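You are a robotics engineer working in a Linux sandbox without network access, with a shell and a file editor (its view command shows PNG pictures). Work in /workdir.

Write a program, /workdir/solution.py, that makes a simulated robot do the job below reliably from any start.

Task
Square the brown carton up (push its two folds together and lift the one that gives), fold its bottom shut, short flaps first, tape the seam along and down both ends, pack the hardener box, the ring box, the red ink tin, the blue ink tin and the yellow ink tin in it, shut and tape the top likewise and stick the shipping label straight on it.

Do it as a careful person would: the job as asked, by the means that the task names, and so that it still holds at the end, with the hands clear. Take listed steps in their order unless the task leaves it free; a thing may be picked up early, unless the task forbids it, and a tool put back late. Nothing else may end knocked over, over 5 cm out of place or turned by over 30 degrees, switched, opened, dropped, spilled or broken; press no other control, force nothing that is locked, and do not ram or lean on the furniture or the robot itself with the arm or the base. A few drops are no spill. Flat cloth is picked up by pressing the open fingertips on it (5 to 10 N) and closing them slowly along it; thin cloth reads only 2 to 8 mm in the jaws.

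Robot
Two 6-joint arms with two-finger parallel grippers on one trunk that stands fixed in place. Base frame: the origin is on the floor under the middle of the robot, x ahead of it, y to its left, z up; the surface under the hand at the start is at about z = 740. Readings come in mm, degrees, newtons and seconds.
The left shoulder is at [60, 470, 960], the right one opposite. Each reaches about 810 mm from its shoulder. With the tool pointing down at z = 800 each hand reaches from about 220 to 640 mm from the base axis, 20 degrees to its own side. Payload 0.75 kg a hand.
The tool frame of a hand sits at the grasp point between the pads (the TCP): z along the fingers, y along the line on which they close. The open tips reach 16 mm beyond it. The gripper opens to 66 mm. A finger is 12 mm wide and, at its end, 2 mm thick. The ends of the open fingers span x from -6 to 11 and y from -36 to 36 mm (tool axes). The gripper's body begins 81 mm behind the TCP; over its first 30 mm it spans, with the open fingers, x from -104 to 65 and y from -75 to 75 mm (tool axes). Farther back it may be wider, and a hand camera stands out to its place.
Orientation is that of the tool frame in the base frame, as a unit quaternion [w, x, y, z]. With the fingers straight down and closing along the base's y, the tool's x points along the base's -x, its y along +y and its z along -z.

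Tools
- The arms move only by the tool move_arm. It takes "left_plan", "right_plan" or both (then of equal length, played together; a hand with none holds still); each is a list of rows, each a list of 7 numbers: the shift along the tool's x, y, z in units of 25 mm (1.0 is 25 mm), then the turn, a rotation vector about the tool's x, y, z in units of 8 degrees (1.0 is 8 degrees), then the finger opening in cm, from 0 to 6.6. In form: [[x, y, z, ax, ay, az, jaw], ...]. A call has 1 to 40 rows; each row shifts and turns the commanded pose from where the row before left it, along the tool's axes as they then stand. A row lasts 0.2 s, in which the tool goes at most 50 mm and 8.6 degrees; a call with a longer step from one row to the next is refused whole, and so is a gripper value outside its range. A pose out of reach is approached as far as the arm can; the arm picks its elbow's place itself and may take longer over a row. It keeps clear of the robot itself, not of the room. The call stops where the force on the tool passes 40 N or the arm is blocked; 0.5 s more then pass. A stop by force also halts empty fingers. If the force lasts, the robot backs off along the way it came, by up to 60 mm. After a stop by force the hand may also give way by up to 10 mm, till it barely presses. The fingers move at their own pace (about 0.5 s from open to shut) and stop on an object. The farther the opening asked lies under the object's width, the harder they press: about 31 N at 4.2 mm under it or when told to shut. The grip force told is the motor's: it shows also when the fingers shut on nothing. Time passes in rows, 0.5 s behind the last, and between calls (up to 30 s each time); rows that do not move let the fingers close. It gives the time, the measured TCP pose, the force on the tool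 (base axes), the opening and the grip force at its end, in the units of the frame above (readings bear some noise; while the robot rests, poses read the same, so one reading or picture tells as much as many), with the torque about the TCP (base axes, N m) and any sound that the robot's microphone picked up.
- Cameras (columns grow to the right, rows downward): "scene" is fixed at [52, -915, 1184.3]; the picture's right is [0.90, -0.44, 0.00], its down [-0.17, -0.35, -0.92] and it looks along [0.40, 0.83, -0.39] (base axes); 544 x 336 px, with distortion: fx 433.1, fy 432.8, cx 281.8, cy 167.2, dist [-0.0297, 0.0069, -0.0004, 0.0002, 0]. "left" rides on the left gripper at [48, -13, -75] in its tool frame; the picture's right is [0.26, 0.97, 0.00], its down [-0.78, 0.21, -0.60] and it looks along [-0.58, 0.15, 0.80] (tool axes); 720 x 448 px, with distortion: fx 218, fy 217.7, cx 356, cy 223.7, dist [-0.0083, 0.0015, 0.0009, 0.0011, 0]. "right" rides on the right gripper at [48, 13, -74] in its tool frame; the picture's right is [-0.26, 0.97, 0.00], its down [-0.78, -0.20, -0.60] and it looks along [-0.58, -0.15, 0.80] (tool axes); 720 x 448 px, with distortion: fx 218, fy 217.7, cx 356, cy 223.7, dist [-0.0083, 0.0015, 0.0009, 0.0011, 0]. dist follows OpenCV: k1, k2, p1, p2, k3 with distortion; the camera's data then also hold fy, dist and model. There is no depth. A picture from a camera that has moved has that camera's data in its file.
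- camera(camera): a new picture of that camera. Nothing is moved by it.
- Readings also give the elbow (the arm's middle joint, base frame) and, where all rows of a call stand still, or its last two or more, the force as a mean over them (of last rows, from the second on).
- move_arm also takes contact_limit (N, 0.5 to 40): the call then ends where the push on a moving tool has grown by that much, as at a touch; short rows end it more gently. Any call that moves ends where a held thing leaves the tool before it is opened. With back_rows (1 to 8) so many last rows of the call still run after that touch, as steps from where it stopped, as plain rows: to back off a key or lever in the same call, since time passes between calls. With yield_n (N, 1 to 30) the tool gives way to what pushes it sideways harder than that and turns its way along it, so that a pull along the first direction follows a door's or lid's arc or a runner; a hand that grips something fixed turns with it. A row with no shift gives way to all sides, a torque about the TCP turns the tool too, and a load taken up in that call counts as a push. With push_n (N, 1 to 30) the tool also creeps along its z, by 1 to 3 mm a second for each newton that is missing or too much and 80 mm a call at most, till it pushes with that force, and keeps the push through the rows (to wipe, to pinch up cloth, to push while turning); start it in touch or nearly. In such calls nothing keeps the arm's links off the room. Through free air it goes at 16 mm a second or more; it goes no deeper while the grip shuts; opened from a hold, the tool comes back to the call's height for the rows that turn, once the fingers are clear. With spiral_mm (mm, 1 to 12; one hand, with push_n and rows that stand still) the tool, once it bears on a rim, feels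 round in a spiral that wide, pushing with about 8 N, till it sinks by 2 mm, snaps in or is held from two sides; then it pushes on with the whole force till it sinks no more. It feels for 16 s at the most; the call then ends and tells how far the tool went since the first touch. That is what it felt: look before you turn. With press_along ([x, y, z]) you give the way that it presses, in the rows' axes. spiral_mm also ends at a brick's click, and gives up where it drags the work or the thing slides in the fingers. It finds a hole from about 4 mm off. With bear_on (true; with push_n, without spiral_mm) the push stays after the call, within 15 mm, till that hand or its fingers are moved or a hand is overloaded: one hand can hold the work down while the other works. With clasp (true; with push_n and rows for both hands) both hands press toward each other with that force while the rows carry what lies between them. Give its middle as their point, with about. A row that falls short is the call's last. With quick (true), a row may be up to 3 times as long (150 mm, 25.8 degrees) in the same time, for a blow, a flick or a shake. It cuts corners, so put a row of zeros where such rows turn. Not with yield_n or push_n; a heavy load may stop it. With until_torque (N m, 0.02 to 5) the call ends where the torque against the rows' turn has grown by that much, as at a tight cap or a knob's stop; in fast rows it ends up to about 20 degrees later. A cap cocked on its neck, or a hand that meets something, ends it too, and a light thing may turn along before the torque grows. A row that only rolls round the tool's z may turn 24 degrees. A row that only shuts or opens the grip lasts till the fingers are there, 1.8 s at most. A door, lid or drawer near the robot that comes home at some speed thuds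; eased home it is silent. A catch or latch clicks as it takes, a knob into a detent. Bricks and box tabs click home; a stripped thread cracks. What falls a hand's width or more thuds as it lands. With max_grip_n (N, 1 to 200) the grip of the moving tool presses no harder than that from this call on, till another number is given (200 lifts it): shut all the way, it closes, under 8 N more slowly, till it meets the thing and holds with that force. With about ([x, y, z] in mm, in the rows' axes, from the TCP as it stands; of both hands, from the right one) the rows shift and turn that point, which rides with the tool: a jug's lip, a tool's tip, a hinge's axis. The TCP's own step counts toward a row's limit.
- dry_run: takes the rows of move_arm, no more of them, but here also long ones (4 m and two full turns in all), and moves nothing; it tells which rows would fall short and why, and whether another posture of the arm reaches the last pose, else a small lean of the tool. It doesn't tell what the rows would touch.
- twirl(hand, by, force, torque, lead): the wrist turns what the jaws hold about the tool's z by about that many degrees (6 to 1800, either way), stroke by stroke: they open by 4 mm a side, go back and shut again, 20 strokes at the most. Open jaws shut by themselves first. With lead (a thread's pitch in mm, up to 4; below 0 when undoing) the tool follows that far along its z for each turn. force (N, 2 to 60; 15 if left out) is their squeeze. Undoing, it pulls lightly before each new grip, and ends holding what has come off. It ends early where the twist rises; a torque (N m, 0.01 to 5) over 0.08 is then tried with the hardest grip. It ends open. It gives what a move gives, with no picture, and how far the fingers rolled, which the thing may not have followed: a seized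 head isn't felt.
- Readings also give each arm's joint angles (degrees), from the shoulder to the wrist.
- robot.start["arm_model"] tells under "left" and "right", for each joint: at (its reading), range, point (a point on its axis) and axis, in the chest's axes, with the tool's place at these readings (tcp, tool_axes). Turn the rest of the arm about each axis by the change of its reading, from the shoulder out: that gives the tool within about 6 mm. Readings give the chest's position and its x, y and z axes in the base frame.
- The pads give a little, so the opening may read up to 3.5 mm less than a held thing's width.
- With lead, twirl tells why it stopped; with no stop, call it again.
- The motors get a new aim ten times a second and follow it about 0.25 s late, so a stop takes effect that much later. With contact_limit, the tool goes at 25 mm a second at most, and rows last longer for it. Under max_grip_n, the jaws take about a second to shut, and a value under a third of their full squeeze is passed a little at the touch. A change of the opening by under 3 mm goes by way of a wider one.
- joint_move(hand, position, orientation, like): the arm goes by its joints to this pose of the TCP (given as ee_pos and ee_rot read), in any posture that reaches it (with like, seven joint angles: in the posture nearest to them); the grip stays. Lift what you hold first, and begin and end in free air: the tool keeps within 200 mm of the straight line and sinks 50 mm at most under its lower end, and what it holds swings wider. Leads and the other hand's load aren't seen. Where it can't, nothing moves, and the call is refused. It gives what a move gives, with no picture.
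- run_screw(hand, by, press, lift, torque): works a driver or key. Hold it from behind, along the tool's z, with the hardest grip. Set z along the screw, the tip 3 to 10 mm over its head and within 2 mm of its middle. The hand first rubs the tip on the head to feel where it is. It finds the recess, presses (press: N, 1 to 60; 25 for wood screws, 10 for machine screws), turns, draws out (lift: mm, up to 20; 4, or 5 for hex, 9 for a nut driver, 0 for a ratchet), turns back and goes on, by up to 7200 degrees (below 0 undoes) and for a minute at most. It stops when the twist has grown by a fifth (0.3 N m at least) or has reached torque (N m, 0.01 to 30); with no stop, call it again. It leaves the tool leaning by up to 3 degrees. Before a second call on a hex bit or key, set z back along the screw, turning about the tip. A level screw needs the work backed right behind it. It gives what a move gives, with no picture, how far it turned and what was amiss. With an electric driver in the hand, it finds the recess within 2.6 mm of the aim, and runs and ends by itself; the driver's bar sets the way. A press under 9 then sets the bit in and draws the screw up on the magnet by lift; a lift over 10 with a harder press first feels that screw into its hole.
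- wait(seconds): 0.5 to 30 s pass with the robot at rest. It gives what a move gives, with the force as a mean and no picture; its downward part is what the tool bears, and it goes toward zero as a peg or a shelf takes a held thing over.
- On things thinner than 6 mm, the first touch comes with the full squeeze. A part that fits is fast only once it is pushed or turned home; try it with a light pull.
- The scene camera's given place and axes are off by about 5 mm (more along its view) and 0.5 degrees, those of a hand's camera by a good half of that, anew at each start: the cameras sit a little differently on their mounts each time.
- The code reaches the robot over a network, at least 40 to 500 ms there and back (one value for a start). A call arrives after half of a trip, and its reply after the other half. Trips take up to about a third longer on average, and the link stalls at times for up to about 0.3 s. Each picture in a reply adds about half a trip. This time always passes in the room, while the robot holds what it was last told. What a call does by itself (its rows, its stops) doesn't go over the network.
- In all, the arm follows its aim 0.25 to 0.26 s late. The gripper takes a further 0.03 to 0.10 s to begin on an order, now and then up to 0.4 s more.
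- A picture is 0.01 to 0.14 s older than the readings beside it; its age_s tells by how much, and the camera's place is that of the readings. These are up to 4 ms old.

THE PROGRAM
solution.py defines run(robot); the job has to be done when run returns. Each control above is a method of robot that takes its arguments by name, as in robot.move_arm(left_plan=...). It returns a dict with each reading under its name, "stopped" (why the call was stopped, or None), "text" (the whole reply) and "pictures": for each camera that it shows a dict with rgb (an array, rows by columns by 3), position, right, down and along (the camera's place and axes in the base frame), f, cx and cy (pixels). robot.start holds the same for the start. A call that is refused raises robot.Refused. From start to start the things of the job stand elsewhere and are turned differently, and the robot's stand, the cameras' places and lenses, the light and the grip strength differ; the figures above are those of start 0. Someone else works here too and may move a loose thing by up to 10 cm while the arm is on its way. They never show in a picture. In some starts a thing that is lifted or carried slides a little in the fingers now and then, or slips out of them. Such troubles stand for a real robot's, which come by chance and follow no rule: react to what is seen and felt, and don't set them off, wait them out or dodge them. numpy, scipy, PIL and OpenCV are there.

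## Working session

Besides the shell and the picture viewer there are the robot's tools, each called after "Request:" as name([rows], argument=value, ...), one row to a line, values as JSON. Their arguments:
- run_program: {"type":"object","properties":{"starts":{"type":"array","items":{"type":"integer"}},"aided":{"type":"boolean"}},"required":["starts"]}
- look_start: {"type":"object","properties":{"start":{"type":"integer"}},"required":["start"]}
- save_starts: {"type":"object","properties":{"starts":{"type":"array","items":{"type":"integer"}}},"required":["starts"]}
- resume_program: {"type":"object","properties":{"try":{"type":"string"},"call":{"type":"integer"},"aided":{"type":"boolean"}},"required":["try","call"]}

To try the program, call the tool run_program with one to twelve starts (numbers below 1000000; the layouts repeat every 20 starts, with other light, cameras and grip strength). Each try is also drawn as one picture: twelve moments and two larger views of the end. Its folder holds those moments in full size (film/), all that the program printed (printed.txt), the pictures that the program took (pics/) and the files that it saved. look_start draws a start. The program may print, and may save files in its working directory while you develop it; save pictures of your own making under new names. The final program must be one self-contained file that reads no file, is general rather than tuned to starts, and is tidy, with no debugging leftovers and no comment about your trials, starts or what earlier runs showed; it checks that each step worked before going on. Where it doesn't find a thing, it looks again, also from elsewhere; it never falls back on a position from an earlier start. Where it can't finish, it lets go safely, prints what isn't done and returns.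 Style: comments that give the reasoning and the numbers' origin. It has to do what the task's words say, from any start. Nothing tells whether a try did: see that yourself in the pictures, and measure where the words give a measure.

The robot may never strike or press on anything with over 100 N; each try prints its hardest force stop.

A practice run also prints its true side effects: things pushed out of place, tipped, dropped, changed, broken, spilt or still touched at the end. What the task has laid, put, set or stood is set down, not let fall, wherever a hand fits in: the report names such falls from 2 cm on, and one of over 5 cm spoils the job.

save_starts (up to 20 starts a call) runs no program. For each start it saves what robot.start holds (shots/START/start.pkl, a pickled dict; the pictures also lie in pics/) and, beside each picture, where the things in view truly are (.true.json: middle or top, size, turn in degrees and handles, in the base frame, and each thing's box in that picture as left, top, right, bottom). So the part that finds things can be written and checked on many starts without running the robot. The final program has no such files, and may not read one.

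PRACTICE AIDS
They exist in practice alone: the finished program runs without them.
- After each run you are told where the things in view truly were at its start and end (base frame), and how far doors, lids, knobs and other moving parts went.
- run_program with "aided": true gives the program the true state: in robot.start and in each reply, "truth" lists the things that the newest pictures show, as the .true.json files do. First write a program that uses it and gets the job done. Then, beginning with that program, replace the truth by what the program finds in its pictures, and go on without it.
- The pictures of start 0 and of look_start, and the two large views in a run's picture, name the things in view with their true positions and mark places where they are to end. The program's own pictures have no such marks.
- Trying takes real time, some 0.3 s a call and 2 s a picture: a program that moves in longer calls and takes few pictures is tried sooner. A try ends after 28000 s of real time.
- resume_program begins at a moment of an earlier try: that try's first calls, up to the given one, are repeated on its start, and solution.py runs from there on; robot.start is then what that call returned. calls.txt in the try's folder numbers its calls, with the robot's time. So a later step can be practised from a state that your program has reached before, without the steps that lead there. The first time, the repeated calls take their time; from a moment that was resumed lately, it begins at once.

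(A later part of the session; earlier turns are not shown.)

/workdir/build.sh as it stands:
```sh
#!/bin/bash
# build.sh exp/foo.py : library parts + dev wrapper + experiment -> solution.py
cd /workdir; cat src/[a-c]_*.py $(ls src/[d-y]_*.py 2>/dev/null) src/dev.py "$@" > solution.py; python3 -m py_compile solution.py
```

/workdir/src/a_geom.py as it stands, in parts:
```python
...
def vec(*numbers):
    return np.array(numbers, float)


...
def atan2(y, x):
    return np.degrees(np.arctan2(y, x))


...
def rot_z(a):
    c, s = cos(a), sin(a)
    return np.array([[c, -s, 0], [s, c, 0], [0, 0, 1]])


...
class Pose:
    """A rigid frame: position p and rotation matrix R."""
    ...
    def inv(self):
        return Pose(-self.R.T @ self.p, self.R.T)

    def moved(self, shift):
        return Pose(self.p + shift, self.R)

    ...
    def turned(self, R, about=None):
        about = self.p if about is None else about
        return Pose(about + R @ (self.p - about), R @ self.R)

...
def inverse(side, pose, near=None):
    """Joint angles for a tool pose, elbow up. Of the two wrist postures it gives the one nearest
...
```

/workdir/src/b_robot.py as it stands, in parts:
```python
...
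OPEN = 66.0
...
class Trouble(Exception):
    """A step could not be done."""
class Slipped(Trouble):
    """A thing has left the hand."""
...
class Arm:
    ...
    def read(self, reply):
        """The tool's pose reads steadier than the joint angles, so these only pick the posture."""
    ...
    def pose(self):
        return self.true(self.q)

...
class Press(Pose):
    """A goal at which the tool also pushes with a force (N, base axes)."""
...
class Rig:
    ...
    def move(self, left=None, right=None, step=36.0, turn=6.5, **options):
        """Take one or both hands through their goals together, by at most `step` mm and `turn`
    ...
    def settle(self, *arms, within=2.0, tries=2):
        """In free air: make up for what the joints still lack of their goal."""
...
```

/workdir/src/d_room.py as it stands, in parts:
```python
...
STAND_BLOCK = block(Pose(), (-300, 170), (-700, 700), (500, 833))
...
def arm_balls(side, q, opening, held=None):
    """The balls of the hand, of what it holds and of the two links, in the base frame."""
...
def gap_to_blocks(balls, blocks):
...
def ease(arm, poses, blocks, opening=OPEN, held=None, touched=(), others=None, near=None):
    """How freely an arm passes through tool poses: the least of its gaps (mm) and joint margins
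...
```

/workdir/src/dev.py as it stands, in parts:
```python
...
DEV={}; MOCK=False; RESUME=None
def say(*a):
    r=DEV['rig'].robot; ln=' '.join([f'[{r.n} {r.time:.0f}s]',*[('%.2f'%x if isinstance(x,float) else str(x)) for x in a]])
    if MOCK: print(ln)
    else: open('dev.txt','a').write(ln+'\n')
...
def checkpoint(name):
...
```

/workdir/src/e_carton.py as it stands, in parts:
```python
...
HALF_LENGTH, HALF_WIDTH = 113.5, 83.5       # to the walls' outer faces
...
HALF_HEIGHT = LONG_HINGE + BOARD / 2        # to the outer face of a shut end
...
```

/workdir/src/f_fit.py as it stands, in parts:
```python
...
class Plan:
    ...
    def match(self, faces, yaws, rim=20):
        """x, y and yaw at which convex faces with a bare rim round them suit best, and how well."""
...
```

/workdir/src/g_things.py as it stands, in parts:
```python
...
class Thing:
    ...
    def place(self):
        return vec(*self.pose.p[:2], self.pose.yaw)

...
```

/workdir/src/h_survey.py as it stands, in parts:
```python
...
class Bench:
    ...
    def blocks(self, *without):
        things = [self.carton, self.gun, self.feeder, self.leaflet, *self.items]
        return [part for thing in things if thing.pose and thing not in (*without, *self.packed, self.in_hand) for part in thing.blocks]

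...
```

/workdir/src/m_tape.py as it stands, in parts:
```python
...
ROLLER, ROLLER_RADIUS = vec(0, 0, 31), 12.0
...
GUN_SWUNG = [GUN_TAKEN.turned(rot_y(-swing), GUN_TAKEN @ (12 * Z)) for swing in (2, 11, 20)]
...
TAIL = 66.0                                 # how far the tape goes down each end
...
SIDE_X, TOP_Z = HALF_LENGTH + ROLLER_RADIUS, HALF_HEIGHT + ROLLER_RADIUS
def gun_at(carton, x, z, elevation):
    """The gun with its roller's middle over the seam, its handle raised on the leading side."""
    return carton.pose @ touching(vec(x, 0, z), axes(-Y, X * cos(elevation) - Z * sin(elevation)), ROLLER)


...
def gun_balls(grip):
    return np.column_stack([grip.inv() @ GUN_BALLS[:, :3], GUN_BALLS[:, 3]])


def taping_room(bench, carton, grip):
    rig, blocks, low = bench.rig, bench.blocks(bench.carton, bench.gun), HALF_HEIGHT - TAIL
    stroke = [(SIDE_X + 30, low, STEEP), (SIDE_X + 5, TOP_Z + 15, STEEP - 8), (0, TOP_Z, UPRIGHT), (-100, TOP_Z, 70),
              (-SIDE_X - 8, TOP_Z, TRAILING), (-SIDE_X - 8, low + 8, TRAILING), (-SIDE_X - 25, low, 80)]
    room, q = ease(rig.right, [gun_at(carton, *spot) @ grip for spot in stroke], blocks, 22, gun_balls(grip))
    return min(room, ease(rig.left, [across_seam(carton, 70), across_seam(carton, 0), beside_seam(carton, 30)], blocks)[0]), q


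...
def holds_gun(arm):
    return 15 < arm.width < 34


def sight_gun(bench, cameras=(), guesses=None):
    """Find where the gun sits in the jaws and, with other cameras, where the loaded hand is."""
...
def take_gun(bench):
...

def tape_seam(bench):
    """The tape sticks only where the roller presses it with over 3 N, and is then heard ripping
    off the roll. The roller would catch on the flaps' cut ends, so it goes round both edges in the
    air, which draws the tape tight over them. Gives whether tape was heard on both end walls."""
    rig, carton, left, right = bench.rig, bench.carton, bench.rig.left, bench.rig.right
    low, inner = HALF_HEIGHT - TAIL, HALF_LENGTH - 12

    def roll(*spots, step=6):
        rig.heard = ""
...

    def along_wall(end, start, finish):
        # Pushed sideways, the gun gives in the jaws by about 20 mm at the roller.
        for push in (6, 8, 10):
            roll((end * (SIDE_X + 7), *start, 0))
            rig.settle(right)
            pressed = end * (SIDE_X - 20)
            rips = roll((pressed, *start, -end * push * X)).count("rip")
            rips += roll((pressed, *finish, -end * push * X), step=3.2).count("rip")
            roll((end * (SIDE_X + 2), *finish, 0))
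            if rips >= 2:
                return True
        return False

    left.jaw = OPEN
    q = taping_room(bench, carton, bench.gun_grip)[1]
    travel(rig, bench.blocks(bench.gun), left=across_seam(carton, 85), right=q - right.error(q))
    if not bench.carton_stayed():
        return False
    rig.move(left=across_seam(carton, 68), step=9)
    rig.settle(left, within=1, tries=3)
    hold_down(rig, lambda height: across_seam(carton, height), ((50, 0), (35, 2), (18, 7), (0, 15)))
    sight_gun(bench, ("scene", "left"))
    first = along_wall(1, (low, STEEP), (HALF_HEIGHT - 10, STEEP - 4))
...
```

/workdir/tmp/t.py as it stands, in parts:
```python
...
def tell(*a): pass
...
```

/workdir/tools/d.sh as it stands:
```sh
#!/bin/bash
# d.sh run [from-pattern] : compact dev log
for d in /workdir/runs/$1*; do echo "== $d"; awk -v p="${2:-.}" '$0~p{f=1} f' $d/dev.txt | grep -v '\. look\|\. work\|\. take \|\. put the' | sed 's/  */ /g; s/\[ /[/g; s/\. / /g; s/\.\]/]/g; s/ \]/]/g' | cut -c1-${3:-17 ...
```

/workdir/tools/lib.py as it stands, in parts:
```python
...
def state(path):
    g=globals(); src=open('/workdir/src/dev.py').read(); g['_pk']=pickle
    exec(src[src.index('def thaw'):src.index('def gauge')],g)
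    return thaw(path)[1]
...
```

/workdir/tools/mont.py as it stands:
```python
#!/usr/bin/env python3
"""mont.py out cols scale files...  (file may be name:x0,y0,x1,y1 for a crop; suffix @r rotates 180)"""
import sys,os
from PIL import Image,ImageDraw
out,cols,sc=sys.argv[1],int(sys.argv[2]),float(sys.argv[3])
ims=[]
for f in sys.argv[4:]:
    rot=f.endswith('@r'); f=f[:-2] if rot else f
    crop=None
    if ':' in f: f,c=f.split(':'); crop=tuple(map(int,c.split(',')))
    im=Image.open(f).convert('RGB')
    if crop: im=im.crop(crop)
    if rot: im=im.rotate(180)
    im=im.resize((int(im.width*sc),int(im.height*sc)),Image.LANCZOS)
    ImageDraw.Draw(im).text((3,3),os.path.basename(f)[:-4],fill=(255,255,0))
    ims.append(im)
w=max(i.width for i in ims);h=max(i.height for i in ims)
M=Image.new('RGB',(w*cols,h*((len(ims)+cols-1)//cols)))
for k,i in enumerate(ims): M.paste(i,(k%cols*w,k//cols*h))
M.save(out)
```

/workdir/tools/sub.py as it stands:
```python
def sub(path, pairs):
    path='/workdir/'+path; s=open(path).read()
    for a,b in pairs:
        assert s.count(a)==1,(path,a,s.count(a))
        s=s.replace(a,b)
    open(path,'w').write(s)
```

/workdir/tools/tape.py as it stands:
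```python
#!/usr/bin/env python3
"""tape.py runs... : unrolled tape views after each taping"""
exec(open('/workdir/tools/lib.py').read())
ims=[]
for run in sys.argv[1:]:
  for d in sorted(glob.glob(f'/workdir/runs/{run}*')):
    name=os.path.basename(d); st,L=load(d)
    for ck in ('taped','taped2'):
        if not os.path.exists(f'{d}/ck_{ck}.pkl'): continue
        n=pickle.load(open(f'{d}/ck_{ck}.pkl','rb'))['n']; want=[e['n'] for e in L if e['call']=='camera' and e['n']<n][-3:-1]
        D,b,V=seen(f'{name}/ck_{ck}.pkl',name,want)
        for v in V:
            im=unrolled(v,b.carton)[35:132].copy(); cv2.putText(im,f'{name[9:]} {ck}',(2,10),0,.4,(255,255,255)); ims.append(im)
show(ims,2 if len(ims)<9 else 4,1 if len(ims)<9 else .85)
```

```bash
cd /workdir && sed -i "s/\[-3:-1\]/[-2:]/" tools/tape.py && python3 tools/mont.py tmp/m.png 3 0.7 runs/065_start25/c328_left.png runs/065_start25/c329_right.png runs/065_start25/c406_left.png runs/065_start26/c297_left.png runs/065_start28/c696_left.png runs/065_start30/c658_left.png; tools/d.sh 065_start25 'CHECKPOINT long ' 150 | sed 's/| C.*//' | head -60
```

```text
== /workdir/runs/065_start25
[244 395s] CHECKPOINT long wall=304
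[247 399s]  tape gun 0.77 [1.9 -6.4 0]
[255 409s]  gun in hand 0.85 [-205.8 32.3 18.5] 49.50 [142.8 31.6 148.8] [0 0 0]
[260 420s]  carton still 0.80 [-0.4 -1.1 0.3]
[271 430s]  gun in hand 0.79 [-204.8 32.2 18.6] 49.63 [141.6 31.9 148.6] [-4.7 -5.1 1.1]
[272 433s] [132 -14 94]: L err[1 -1.2 0.5] F[-2 0 23] w65 R err[3.7 -8.7 4.9] F[8 3 -3] w22 
[275 436s] [106 -14 94]: L err[0.9 -1.1 0.5] F[-1 1 23] w65 R err[0.1 1.1 -0.8] F[11 0 -3] w23 
[276 441s] heard rip, rip
[276 441s] [106 42 90]: L err[0.7 -1.1 0.5] F[-2 0 22] w65 R err[-1 0.1 -0.4] F[6 -1 -6] w23 
[277 443s] [128 42 90]: L err[0.9 -1.2 0.5] F[-1 0 21] w65 R err[0.8 -3.8 2.7] F[-5 -2 -7] w22 
[278 447s] [102 74 78]: L err[0.9 -1.2 0.5] F[-0 0 22] w65 R err[-1.6 -1.9 1.5] F[5 5 -1] w22 
[281 447s]  gun in hand 0.73 [-209.9 32.3 19.5] 49.97 [144.1 30 153.5] [-5.3 -6.3 2]
[282 448s] [102 70 78]: L err[0.9 -1.2 0.5] F[-1 1 21] w65 R err[-0.7 -2.2 2.1] F[2 2 -3] w22 
[285 455s] heard rip, rip, rip
[285 455s] [15 64 78]: L err[1.1 -1 0.4] F[-1 2 20] w65 R err[2.5 -2.3 -2.7] F[3 3 6] w22 
[286 460s] heard rip
[289 463s]  gun in hand 0.72 [-210.6 33.3 22] 46.59 [151.9 33.8 146.1] [-5.3 -6.3 2]
[290 469s] heard rip, rip, rip, rip
[290 469s] [-108 64 66]: L err[3.2 -0.6 -0.3] F[1 -1 21] w66 R err[1.2 0.9 -6.3] F[-1 -5 1] w22 
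[291 475s] [-134 66 37]: L err[3.2 -0.6 -0.2] F[2 0 21] w66 R err[-3.6 1.4 -1.9] F[2 -6 -6] w22 
[293 475s]  gun in hand 0.66 [-210.6 32.2 21.3] 46.04 [153.6 32.4 144.4] [-6.1 -6.5 1.3]
[294 477s] [-132 46 37]: L err[3.2 -0.6 -0.2] F[1 0 21] w66 R err[-4 0.4 -1.2] F[0 -0 -2] w22 
[297 481s] heard rip
[297 481s] [-106 46 37]: L err[3.3 -0.7 -0.2] F[1 1 19] w66 R err[4.3 -0.6 -0.6] F[-5 8 -4] w24 
[298 485s] heard snap
[298 485s] [-106 -6 37]: L err[3.4 -0.8 -0.3] F[1 1 20] w66 R err[3.9 0.1 6.1] F[-6 3 -0] w24 
[299 487s] [-128 -6 37]: L err[3.3 -0.7 -0.2] F[1 1 20] w66 R err[1.5 0.5 4] F[2 -6 -4] w24 
[300 489s] [-132 46 37]: L err[3.3 -0.7 -0.2] F[0 0 21] w66 R err[0.6 2.1 0.4] F[-1 1 -7] w24 
[302 492s] heard rip
[302 492s] [-106 46 37]: L err[3.4 -0.8 -0.2] F[1 -0 19] w66 R err[6.6 -3.5 1.1] F[-7 10 -2] w25 
[303 496s] heard snap
[303 496s] [-106 -6 37]: L err[3.5 -0.8 -0.3] F[1 1 19] w66 R err[8 -1.2 5.9] F[-6 5 0] w24 
[304 497s] [-128 -6 37]: L err[3.4 -0.8 -0.2] F[0 0 21] w66 R err[1.1 0.9 3.5] F[2 -6 -4] w24 
[305 500s] [-132 46 37]: L err[3.3 -0.8 -0.2] F[0 0 21] w66 R err[1.2 -0.1 -2.8] F[0 2 -6] w24 
[307 503s] heard rip
[307 503s] [-106 46 37]: L err[3.4 -0.8 -0.2] F[1 -0 20] w66 R err[13 -4.3 0.2] F[-7 11 -4] w25 
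[308 507s] heard snap
[308 507s] [-106 -6 37]: L err[3.6 -1 -0.4] F[1 0 19] w66 R err[5.6 5.5 35] F[-11 11 16] w24 
[309 508s] [-128 -6 37]: L err[3.2 -1.3 -0.5] F[1 0 20] w66 R err[0.8 -1.6 5.4] F[1 -5 -4] w23 
[310 514s] [-186 119 80]: L err[3.1 -1.3 -0.5] F[0 1 20] w66 R err[-2.9 -3.2 7.1] F[-1 -5 -9] w22 
[317 537s] gun down: L err[6.1 1.2 1.6] F[-3 2 -1] w66 R err[3.6 2.7 0.7] F[-3 1 3] w22 
[321 540s]  tape gun 0.65 [7.3 4.5 0]
[326 547s]  carton 0.82 [367 -87 -31 1 90 90 83 87]
[326 547s] seen: L err[1.9 1.8 3.5] F[3 -4 2] w66 R err[-2.9 -8.1 10.2] F[1 0 -2] w66 
[326 547s]  tape left 0.59 [63 64 66 67 69 66 65 66 63 60 54 48 37]
[326 547s]  tape right 0.81 [78 79 80 78 76 75 74 72 72 68 69 69 69]
[328 551s]  tape left 0.80 [48 55 50 43 49 46 52 28 4 9]
[329 551s]  tape right 0.80 [44 45 42 42 39 42 42 41 39 41]
[332 555s]  tape gun 0.78 [-0.7 0.8 0]
[342 567s]  gun in hand 0.86 [-206.3 32.3 19] 49.26 [143.4 32 148.8] [-6.1 -6.5 1.3]
[347 579s]  carton still 0.76 [-0 -0.8 0.4]
[360 590s]  gun in hand 0.79 [-206.8 32.2 19.6] 49.86 [141.9 31.5 151] [-5.7 -5.5 2.5]
[361 593s] [132 -14 94]: L err[-1.4 -1.9 0.6] F[-2 1 14] w66 R err[3.9 -10 8.2] F[7 2 -3] w22 
[364 596s] [106 -14 94]: L err[-1.5 -1.9 0.6] F[-1 1 13] w66 R err[0.5 0.9 -1.4] F[11 0 -3] w23 
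[365 601s] heard rip, rip
[365 601s] [106 42 90]: L err[-1.7 -1.9 0.7] F[-1 1 12] w66 R err[0.7 2.4 -0.7] F[7 -2 -7] w23 
[366 602s] [128 42 90]: L err[-1.5 -2 0.7] F[-1 -1 12] w66 R err[0.4 -0.9 4.4] F[-6 -2 -7] w22 
[367 606s] [102 74 78]: L err[-1.5 -2 0.6] F[-1 0 11] w66 R err[1.3 -0.1 1.7] F[6 4 -2] w22 
[370 606s]  gun in hand 0.70 [-209.8 32.6 18.9] 51.36 [140.8 29.3 156.6] [-4.5 -6.7 1.8]
```

View /workdir/tmp/m.png

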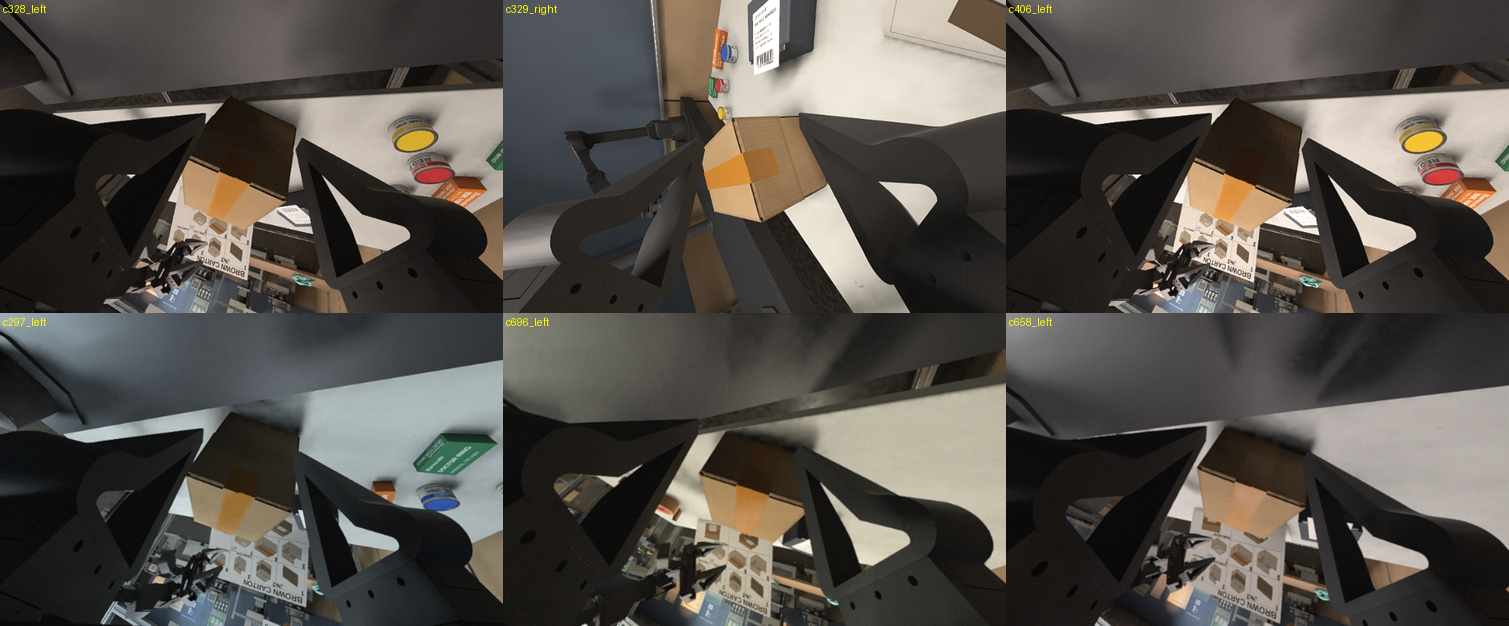

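```bash
cd /workdir && cat > tools/tails.py <<'EOF'
import re,sys,glob
for run in sys.argv[1:]:
  for d in sorted(glob.glob(f'/workdir/runs/{run}*')):
    out=''; heard={}
    for ln in open(d+'/dev.txt'):
        m=re.match(r'\[(\d+) \d+s\] (.*)',ln)
        if not m: continue
        n,t=m.groups(); t=re.sub(r' +',' ',t).replace('[ ','[').replace('. ',' ').replace('.]',']')
        if t.startswith('heard'): heard[n]=''.join(w[0] for w in t[6:].split(', '))
        if 'gun in hand' in t: tau=t.split('] ')[1].split()[0][:4]
        if re.match(r'\[-?106 ',t):
            e=re.search(r'R err(\[.*?\]) F(\[.*?\])',t); p=t.split(']')[0][1:].split()
            if p[0]=='106': out+=f" ^{heard.get(n,'-')}"
            elif float(p[1])>20: out+=f" | t{tau} {heard.get(n,'-')} z{e[1][1:-1].split()[2]}"
            else: out+=f" v {heard.get(n,'-')} {e[1]} F{e[2]}"
        if 'tape left 0.8' in t or 'tape left 0.7' in t or ' seam ' in t: print(d[-2:],n,out,t[t.index('['):][:34]); out=''
EOF
python3 tools/tails.py 065 064_start2[234]
```

```text
25 328  ^- ^rr | t46.0 r z-0.6 v s [3.9 0.1 6.1] F[-6 3 -0] | t46.0 r z1.1 v s [8 -1.2 5.9] F[-6 5 0] | t46.0 r z0.2 v s [5.6 5.5 35 ] F[-11 11 16] [48 55 50 43 49 46 52 28 4 9]
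25 406  ^- ^rr | t46.4 r z0.5 v rs [4.3 -0.2 3.2] F[-5 2 -1] [49 53 48 47 40 30 37 33 41 37]
25 704  ^r ^rsrr | t45.2 r z-3.3 v s [3.5 -1.1 3.2] F[-5 4 -0] | t45.2 r z-3.1 v s [5.5 -0.5 4.7] F[-6 4 0] | t45.2 r z-0.5 v s [13.6 -0.6 4.5] F[-6 7 0] [34 32 35 35 27 36 42 25 5 19]
25 780  ^r ^rsrr | t48.0 r z-4.6 v rsr [3.6 -0.8 -2.5] F[-5 5 -2] [34 41 35 36 35 43 35 41 45 33]
26 297  ^- ^rr | t46.8 r z-2.8 v s [6.1 -1.6 0.2] F[-5 1 -1] | t46.8 r z-0.2 v s [9.3 -2.2 4 ] F[-8 2 1] | t46.8 r z0.2 v srs [14.9 -3.1 6.8] F[-7 4 1] [56 54 52 56 53 51 57 48 8 1]
27 312  ^- ^rr | t50.2 r z-0.1 v - [-6 0.2 3.5] F[-7 4 -2] | t50.2 - z1.3 v r [-4.3 0.7 3.8] F[-8 4 -2] | t50.2 r z-0.2 v r [0.2 0.1 3.6] F[-9 5 -1] [41 46 40 45 43 38 50 47 41 38]
27 605  ^r ^rsrr | t53.5 r z-4.4 v rsr [-2.7 1.1 -0.6] F[-6 3 -2] [17 18 13 18 16 16 21 22 18 22]
28 303  ^- ^rr | t54.4 r z-1.1 v r [-4.4 2.1 2.3] F[-6 4 -2] [42 49 47 39 39 27 30 40 31 24]
28 609  ^r ^rsrr | t54.2 r z-0.4 v s [-0.2 2.5 6.7] F[-5 4 -1] | t54.2 r z0.2 v s [2.8 2.8 13.1] F[-4 5 -4] | t54.2 - z1.2 v - [7.1 7.2 33.5] F[-8 12 13] [43 42 47 47 40 45 41 47 11 15]
28 696  ^r ^rsrr | t53.6 r z-0.7 v s [-1 1.2 5.8] F[-6 3 -1] | t53.6 r z0.1 v s [-3.1 10.5 33.5] F[-10 10 13] | t53.6 - z2.2 v - [5.7 9 33.5] F[-9 12 13] [38 53 41 46 47 51 51 33 5 24]
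29 432  ^- ^rr | t49.7 r z-0.6 v r [-0.9 1.2 3.5] F[-6 3 -1] [34 40 35 44 34 35 37 30 30 32]
29 731  ^r ^rsrr | t46.8 r z-6.8 v rsr [-2 3.4 -1.9] F[-5 5 -2] [23 17 20 23 25 26 31 32 30 40]
30 362  ^- ^rr | t47.9 r z-4.1 v r [3.9 0 0.2] F[-5 3 -2] [48 49 47 44 45 36 32 38 34 29]
30 658  ^r ^rsrr | t55.6 r z-2.8 v rsr [3.4 -1.8 1.3] F[-6 3 -1] [14 10 15 16 17 16 20 18 24 20]
22 277  ^- ^rr | t53.6 r z-0.2 v rr [-1.5 -1.8 2 ] F[-6 3 -2] [6 6 6 6 6 6 6 6 6 6 7 3 2 1 1 1 1
22 349  ^- ^rr | t59.3 r z-6 v r [-0.9 1.7 -2 ] F[-6 2 -2] [6 7 7 6 6 6 6 6 6 6 7 3 2 1 1 1 1
22 635  ^r ^rsrr | t59.5 r z-3.4 v rsr [0.8 0.6 2.2] F[-6 4 -1] [1 1 1 2 2 3 4 4 4 4 5 3 2 1 0 0 0
22 710  ^r ^rsrr | t60.3 r z-2.4 v rsr [-1.1 0.5 2.8] F[-6 3 -1] [1 1 1 2 2 3 3 4 4 4 5 3 2 1 0 0 0
23 287  ^- ^rr | t53.3 r z-1.5 v rr [-0.7 -0.9 2.3] F[-6 3 -2] [5 5 6 5 5 4 4 4 4 4 3 4 3 2 1 0 0
23 359  ^- ^rr | t53.8 r z-0.9 v rr [1.5 -1.1 2.7] F[-4 3 -2] [5 5 5 5 5 4 5 4 4 4 4 3 2 1 0 0 0
23 650  ^r ^rsrr | t53.3 r z-2.6 v rsr [1 0.5 2.4] F[-5 3 -2] [3 3 4 4 4 4 4 4 4 4 4 1 0 0 0 0 0
24 268  ^- ^rr | t50.4 r z-3.4 v r [-5.6 0.5 0.2] F[-7 2 -2] [6 6 6 6 7 6 7 7 7 6 6 6 5 5 5 5 4
24 569  ^r ^rsrr | t48.9 r z-5 v rsr [0.6 1.4 1.9] F[-5 3 -2] [0 0 2 2 2 3 5 4 6 5 5 4 3 2 2 2 2
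24 640  ^r ^rsrr | t48.6 r z-4.7 v rsr [-2.1 1.6 -0.3] F[-7 2 -1] [0 0 0 1 3 3 3 3 5 4 5 4 3 3 2 2 2
```

```bash
cd /workdir && cat > tmp/e.py <<'EOF'
exec(open('tools/sub.py').read())
s=open('src/m_tape.py').read()
a=s.index('def tape_seam'); b=s.index('    left.jaw = OPEN\n    q = taping_room')
s=s[:a]+'''def roll(bench, *spots, step=6):
    """Take the roller through spots: x, z, elevation and push, in the carton's frame. Gives what
    was heard on the way."""
    rig, carton = bench.rig, bench.carton
    rig.heard = ""
    stopped = rig.move(right=[Press(gun_at(carton, x, z, elevation).moved(-bench.gun_shift) @ bench.gun_grip,
                                    carton.pose.R @ (push + 0 * X)) for x, z, elevation, push in spots], step=step, turn=3)
    tell(str(np.round(spots[-1][:3])))
    if not holds_gun(rig.right):
        raise Slipped(bench.gun)
    if stopped:
        raise Trouble(f"the tape gun was stopped ({stopped})")
    return rig.heard


def along_wall(bench, end, start, finish):
    # Pushed sideways, the gun gives in the jaws by about 20 mm at the roller.
    for push in (6, 8, 10):
        roll(bench, (end * (SIDE_X + 7), *start, 0))
        bench.rig.settle(bench.rig.right)
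        pressed = end * (SIDE_X - 20)
        rips = roll(bench, (pressed, *start, -end * push * X)).count("rip")
        rips += roll(bench, (pressed, *finish, -end * push * X), step=3.2).count("rip")
        roll(bench, (end * (SIDE_X + 2), *finish, 0))
        if rips >= 2:
            return True
    return False


def tape_seam(bench):
    """The tape sticks only where the roller presses it with over 3 N, and is then heard ripping
    off the roll. The roller would catch on the flaps' cut ends, so it goes round both edges in the
    air, which draws the tape tight over them. Gives whether tape was heard on both end walls."""
    rig, carton, left, right = bench.rig, bench.carton, bench.rig.left, bench.rig.right
    low, inner = HALF_HEIGHT - TAIL, HALF_LENGTH - 12
'''+s[b:].replace('roll((','roll(bench, (').replace('along_wall(','along_wall(bench, ')
open('src/m_tape.py','w').write(s)
EOF
python3 tmp/e.py; cat > exp/w1.py <<'EOF'

RESUME='065_start25/ck_long.pkl'
def probe(bench,tag=''):
    keep=bench.gun_grip,bench.gun_shift,bench.rig.right.touch_point,bench.rig.right.load_point
    sight_gun(bench,('scene',),[bench.gun_grip,Pose(R=rot_z(6)).turned(np.eye(3))@bench.gun_grip if 0 else bench.gun_grip.turned(rot_z(7)),bench.gun_grip.turned(rot_z(-7))])
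    G=bench.carton.pose.inv()@(bench.rig.right.pose@bench.gun_grip.inv()).moved(bench.gun_shift)
    g=bench.rig.robot.truth.get('red tape gun')
    say('PROBE',tag,'roller',G@ROLLER,'el %.1f'%atan2(-G.R[2,0],G.R[0,0]),'axis',G.R[:,2]*57.3,'blade',G@vec(-12,25.5,5),G@vec(-12,25.5,57),'true-model',G.R@(G.inv()@(bench.carton.pose.inv()@(DEV['G']@vec(*g['centre'])))-vec(-141.5,47,29)))
    bench.gun_grip,bench.gun_shift,bench.rig.right.touch_point,bench.rig.right.load_point=keep
_aw=along_wall
def along_wall(bench,end,start,finish):
    if end>0: return _aw(bench,end,start,finish)
    checkpoint('far')
    roll(bench,(end*(SIDE_X+7),*start,0)); bench.rig.settle(bench.rig.right); probe(bench,'off')
    for x,p in ((7,2),(14,4),(20,6)):
        roll(bench,(end*(SIDE_X-x),*start,p*X)); probe(bench,p)
    for z in np.linspace(start[0],finish[0],7)[1:]:
        roll(bench,(end*(SIDE_X-20),z,start[1],6*X),step=3.2); probe(bench,z)
    raise KeyError
def main(bench):
    take_gun(bench); tape_seam(bench)
EOF
./build.sh exp/w1.py
```

```text
(no output)
```

Request:
resume_program(try="065_start25", call=244, aided=true)

```text
start 25: the program ran to its end; ended at 498 s after 82 calls; force stops 0; side effects: sp carton back bottom is still touched; sp gun is still touched; picture: runs/066_start25/film.png
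truly, at the start (base frame, mm): brown carton middle [418.0, -175.0, 742.0], turned -86.0 degrees; hardener box middle [475.0, 177.0, 756.0], turned 3.0 degrees; brown carton inside top [374.0, -178.0, 823.0], turned -86.0 degrees; ring box middle [422.0, 48.0, 752.0], turned 141.0 degrees; ink tin middle [396.0, 284.0, 760.0], turned 80.0 degrees; ink tin middle [320.0, 50.0, 760.0], turned -17.0 degrees; ink tin middle [317.0, 174.0, 760.0], turned 1.0 degrees; shipping label middle [601.0, 44.0, 815.0], turned -56.0 degrees; brown carton left bottom flap middle [329.0, -151.0, 748.0], turned to 0.0 degrees (shut 90.0, open 0.0); brown carton front bottom flap middle [327.0, -181.0, 742.0], turned to 0.0 degrees (shut 90.0, open 0.0); brown carton left wall middle [416.0, -145.0, 748.0], turned to 2.0 degrees (shut 90.0, open 0.0); brown carton back bottom flap middle [338.0, -341.0, 751.0], turned to 0.0 degrees (shut 90.0, open 0.0); brown carton back wall middle [429.0, -334.0, 751.0], turned to 178.0 degrees (shut 90.0, open 0.0); brown carton left top flap middle [503.0, -139.0, 748.0], turned to 0.0 degrees (shut 90.0, open 0.0); brown carton right bottom flap middle [344.0, -371.0, 745.0], turned to -0.0 degrees (shut 90.0, open 0.0); brown carton front top flap middle [509.0, -169.0, 742.0], turned to 0.0 degrees (shut 90.0, open 0.0)
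truly, at the end (base frame, mm): brown carton middle [326.0, -167.0, 871.0], turned -31.0 degrees; hardener box middle [492.0, 366.0, 756.0], turned 6.0 degrees; brown carton inside top [368.0, -97.0, 916.0], turned -31.0 degrees; ring box middle [343.0, 383.0, 752.0], turned -168.0 degrees; ink tin middle [396.0, 284.0, 760.0], turned 80.0 degrees; ink tin middle [507.0, 279.0, 760.0], turned 34.0 degrees; ink tin middle [314.0, 223.0, 760.0], turned 2.0 degrees; shipping label middle [601.0, 44.0, 815.0], turned -56.0 degrees; brown carton back bottom flap middle [387.0, -60.0, 922.0], turned to 90.6 degrees (shut 90.0, open 0.0); brown carton back wall middle [408.0, -25.0, 871.0], turned to 89.1 degrees (shut 90.0, open 0.0); brown carton left bottom flap middle [306.0, -59.0, 913.0], turned to 97.7 degrees (shut 90.0, open 0.0); red tape gun middle [206.0, 10.0, 984.0], turned -33.0 degrees; brown carton front bottom flap middle [347.0, -132.0, 922.0], turned to 90.5 degrees (shut 90.0, open 0.0); brown carton right bottom flap middle [428.0, -133.0, 913.0], turned to 96.6 degrees (shut 90.0, open 0.0); brown carton left wall middle [271.0, -39.0, 871.0], turned to 90.9 degrees (shut 90.0, open 0.0); brown carton back top flap middle [409.0, -23.0, 780.0], turned to -2.7 degrees (shut 90.0, open 0.0)
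truly, parts that move: brown carton left bottom flap turns from 90 (shut) to 0 (open) degrees: 0 at the start, 0 to 166.6 on the way, 97.7 at the end; brown carton front bottom flap turns from 90 (shut) to 0 (open) degrees: 0 at the start, -1.4 to 90.6 on the way, 90.5 at the end; brown carton left wall turns from 90 (shut) to 0 (open) degrees: 2 at the start, 2 to 135 on the way, 90.9 at the end; brown carton back bottom flap turns from 90 (shut) to 0 (open) degrees: 0 at the start, -1 to 90.7 on the way, 90.6 at the end; brown carton back wall turns from 90 (shut) to 0 (open) degrees: 178 at the start, 45 to 178 on the way, 89.1 at the end; brown carton left top flap turns from 90 (shut) to 0 (open) degrees: 0 at the start, 0 to 0 on the way, 0 at the end; brown carton right bottom flap turns from 90 (shut) to 0 (open) degrees: -0 at the start, -0 to 163 on the way, 96.6 at the end; brown carton front top flap turns from 90 (shut) to 0 (open) degrees: 0 at the start, -0.3 to 1.4 on the way, 0.4 at the end
Traceback (most recent call last):
  File "solution.py", line 2690, in run
  File "solution.py", line 2757, in main
  File "solution.py", line 2171, in tape_seam
  File "solution.py", line 2755, in along_wall
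KeyError
```

```bash
cd /workdir && tools/d.sh 066 'CHECKPOINT far' 200 | grep -v 'gun in hand' | sed 's/| C.*//; s/L err.*R err/R err/'
```

```text
== /workdir/runs/066_start25
[294 477s] CHECKPOINT far wall=71
[295 478s] [-132 46 37]: R err[-5.7 1 -1] F[-1 4 -2] w22 
[299 480s] PROBE off roller [-133.7 -5.2 41.9] el 37.6 axis [-0.6 -57.3 2.3] blade [-127.4 21.8 68.4] [-127.9 -30.1 70.4] true-model [0.5 1.7 6.2]
[300 482s] [-118 46 37]: R err[-2.8 0.9 -4.5] F[-4 8 -4] w22 
[302 482s] PROBE 2 roller [-123.8 3.8 41.1] el 37.4 axis [1.6 -57.3 -1.5] blade [-118.5 29.3 69.3] [-117 -22.7 67.9] true-model [2.2 2.8 5.1]
[303 484s] [-112 46 37]: R err[1.2 1.2 -4.3] F[-5 8 -3] w23 
[305 484s] PROBE 4 roller [-123.8 6.3 31.7] el 41.3 axis [0.7 -57.2 -2.4] blade [-116.3 31.2 59.9] [-115.7 -20.8 57.7] true-model [2.1 2.7 5.1]
[306 486s] [-106 46 37]: R err[3.6 0.8 -3.9] F[-6 10 -4] w24 
[308 486s] PROBE 6 roller [-127.9 -1.6 23] el 44.6 axis [-1 -57.3 -0.6] blade [-118 23.9 49.8] [-119 -28.1 49.3] true-model [5.2 1.3 5.7]
[309 488s] heard rip
[309 488s] [-106 38 37]: R err[4.4 -0.4 -0.9] F[-6 4 -1] w24 
[311 488s] PROBE 37.58 roller [-129.3 -9 13.9] el 46.0 axis [-3 -57.2 1.2] blade [-117.9 17 39.8] [-120.7 -34.9 40.8] true-model [2.9 1 6.3]
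[312 490s] heard snap, rip, snap
[312 490s] [-106 29 37]: R err[3.3 -1.7 0.7] F[-7 4 -0] w24 
[314 490s] PROBE 28.92 roller [-129.1 -11.5 7.4] el 46.1 axis [-3.7 -57.2 1.2] blade [-117.4 14.3 33.3] [-120.7 -37.6 34.3] true-model [3 2 6.7]
[315 492s] heard rip, snap
[315 492s] [-106 20 37]: R err[3.2 -1.2 1.3] F[-6 3 -1] w24 
[317 492s] PROBE 20.25 roller [-129.8 -11.7 0.2] el 46.0 axis [-3.7 -57.2 1.1] blade [-118.2 14.1 26.1] [-121.5 -37.8 27.1] true-model [3.8 2.3 5]
[318 494s] [-106 12 37]: R err[3.4 -1.4 0.5] F[-6 2 -1] w24 
[320 494s] PROBE 11.58 roller [-129.7 -13.2 -9.7] el 46.2 axis [-3.4 -57.2 1.9] blade [-118.1 13 15.7] [-121.2 -38.9 17.4] true-model [3.3 2.3 5.8]
[321 496s] [-106 3 37]: R err[3.9 -0.8 1.1] F[-6 2 -0] w24 
[323 496s] PROBE 2.92 roller [-128.2 -5.1 -17] el 45.0 axis [-2.5 -57.2 -0.2] blade [-117.5 20.4 9.6] [-119.8 -31.6 9.4] true-model [4.3 0.8 6.3]
[324 498s] [-106 -6 37]: R err[4.1 -0.7 0.6] F[-6 3 0] w24 
[326 498s] PROBE -5.75 roller [-128.5 -4.1 -25.5] el 45.0 axis [-2.7 -57.2 -1] blade [-117.8 20.9 1.5] [-120.3 -31 0.6] true-model [4.6 1.5 5.7]
[326 498s] Traceback (most recent call last):
 File "solution.py", line 2690, in run
 File "solution.py", line 2757, in main
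 File "solution.py", line 2171, in tape_seam
 File "solution.py", line 2755, in along_wall
KeyError
```

```bash
cd /workdir && cat > tmp/t.py <<'EOF'
exec(open('/workdir/tools/lib.py').read())
def note(w,v): pass
def tell(*a): pass
for d in sorted(glob.glob('/workdir/runs/06[45]*')):
  for ck in ('long','long2'):
    D=state(os.path.basename(d)+f'/ck_{ck}.pkl'); b=D['bench']; rig=b.rig; c=b.carton; blocks=b.blocks(c,b.gun); s=''
    for el in (37,30,22):
      s+=f' | {el}:'
      for grip in (GUN_SWUNG[1],GUN_SWUNG[2]):
        q0=taping_room(b,c,grip)[1]
        P=[gun_at(c,0,TOP_Z,78)@grip,gun_at(c,-SIDE_X-8,TOP_Z,el)@grip,*[gun_at(c,-SIDE_X,z,el)@grip.turned(rot_z(8)) for z in (46,-14)]]
        r,q=ease(rig.right,P,blocks,22,gun_balls(grip),near=q0)
        Q=[q]
        for p in P[1:]: Q.append(inverse('right',p,Q[-1]))
        s+=' %.0f(q3 %.0f st %.0f)'%(r,min(x[2] for x in Q),min(gap_to_blocks(arm_balls('right',x,22,gun_balls(grip)),[STAND_BLOCK]) for x in Q))
    print(d[-2:],ck,c.place.round(),s)
G=gun_at(c,0,0,37); H=G@grip.turned(rot_z(8))@grip.inv(); print(np.degrees(np.arcsin(-H.R[2,0])))
EOF
python3 tmp/t.py
```

```text
21 long [367. -89. -27.]  | 37: 38(q3 76 st 90) 33(q3 63 st 90) | 30: 33(q3 75 st 85) 27(q3 62 st 85) | 22: 26(q3 73 st 69) 20(q3 60 st 71)
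21 long2 [386. -57. -28.]  | 37: 26(q3 75 st 36) 21(q3 62 st 36) | 30: 19(q3 71 st 23) 14(q3 58 st 23) | 22: -9(q3 68 st -9) -7(q3 52 st -7)
22 long [358. -89. -29.]  | 37: 36(q3 71 st 85) 26(q3 57 st 85) | 30: 30(q3 69 st 80) 23(q3 55 st 80) | 22: 23(q3 67 st 69) 17(q3 53 st 71)
22 long2 [380. -60. -27.]  | 37: 27(q3 76 st 32) 22(q3 63 st 32) | 30: 19(q3 73 st 19) 15(q3 59 st 19) | 22: -9(q3 69 st -9) -7(q3 54 st -7)
23 long [367. -87. -32.]  | 37: 31(q3 63 st 95) 24(q3 47 st 95) | 30: 25(q3 61 st 87) 18(q3 43 st 87) | 22: 18(q3 58 st 69) 11(q3 39 st 71)
23 long2 [383. -60. -28.]  | 37: 25(q3 75 st 35) 20(q3 62 st 35) | 30: 19(q3 71 st 21) 13(q3 58 st 21) | 22: -9(q3 67 st -9) -7(q3 52 st -7)
24 long [356. -91. -29.]  | 37: 36(q3 72 st 84) 27(q3 58 st 84) | 30: 30(q3 70 st 79) 24(q3 56 st 79) | 22: 23(q3 68 st 69) 17(q3 54 st 71)
24 long2 [379. -56. -27.]  | 37: 26(q3 75 st 31) 21(q3 62 st 31) | 30: 18(q3 72 st 18) 14(q3 58 st 18) | 22: -9(q3 68 st -9) -7(q3 53 st -7)
25 long [368. -86. -31.]  | 37: 33(q3 65 st 95) 27(q3 50 st 95) | 30: 27(q3 63 st 87) 20(q3 47 st 87) | 22: 20(q3 61 st 69) 13(q3 43 st 71)
25 long2 [366. -88. -36.]  | 37: 21(q3 65 st 31) 15(q3 50 st 31) | 30: 14(q3 60 st 18) 7(q3 42 st 19) | 22: -9(q3 54 st -9) -7(q3 31 st -7)
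26 long [359. -93. -30.]  | 37: 34(q3 69 st 87) 28(q3 55 st 87) | 30: 28(q3 67 st 83) 22(q3 53 st 83) | 22: 21(q3 65 st 69) 15(q3 50 st 71)
26 long2 [ 364. -107.  -29.]  | 37: 24(q3 86 st 24) 24(q3 75 st 24) | 30: 12(q3 83 st 12) 12(q3 71 st 12) | 22: -9(q3 79 st -9) -7(q3 67 st -7)
27 long [356. -85. -29.]  | 37: 35(q3 70 st 83) 27(q3 55 st 84) | 30: 29(q3 68 st 79) 23(q3 53 st 79) | 22: 22(q3 66 st 69) 15(q3 50 st 71)
27 long2 [369. -87. -28.]  | 37: 25(q3 83 st 25) 25(q3 71 st 26) | 30: 13(q3 80 st 13) 13(q3 68 st 13) | 22: -9(q3 76 st -9) -7(q3 63 st -7)
28 long [373. -90. -30.]  | 37: 35(q3 70 st 97) 30(q3 56 st 97) | 30: 29(q3 68 st 88) 23(q3 54 st 88) | 22: 22(q3 67 st 69) 16(q3 51 st 71)
28 long2 [383. -62. -29.]  | 37: 25(q3 73 st 35) 20(q3 60 st 35) | 30: 19(q3 70 st 22) 13(q3 56 st 22) | 22: -9(q3 66 st -9) -7(q3 50 st -7)
29 long [356. -88. -29.]  | 37: 36(q3 71 st 83) 28(q3 57 st 84) | 30: 30(q3 69 st 79) 24(q3 55 st 79) | 22: 23(q3 67 st 69) 17(q3 52 st 71)
29 long2 [ 342. -108.  -41.]  | 37: 18(q3 58 st 23) 11(q3 39 st 23) | 30: 10(q3 50 st 12) 0(q3 24 st 12) | 22: -9(q3 41 st -9) -16(q3 11 st -7)
30 long [355. -84. -28.]  | 37: 35(q3 70 st 83) 29(q3 56 st 83) | 30: 29(q3 68 st 78) 23(q3 54 st 78) | 22: 22(q3 66 st 69) 15(q3 51 st 71)
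30 long2 [ 373. -101.  -30.]  | 37: 30(q3 83 st 30) 25(q3 72 st 30) | 30: 17(q3 80 st 17) 17(q3 68 st 17) | 22: -9(q3 76 st -9) -7(q3 64 st -7)
29.00000000000001
```

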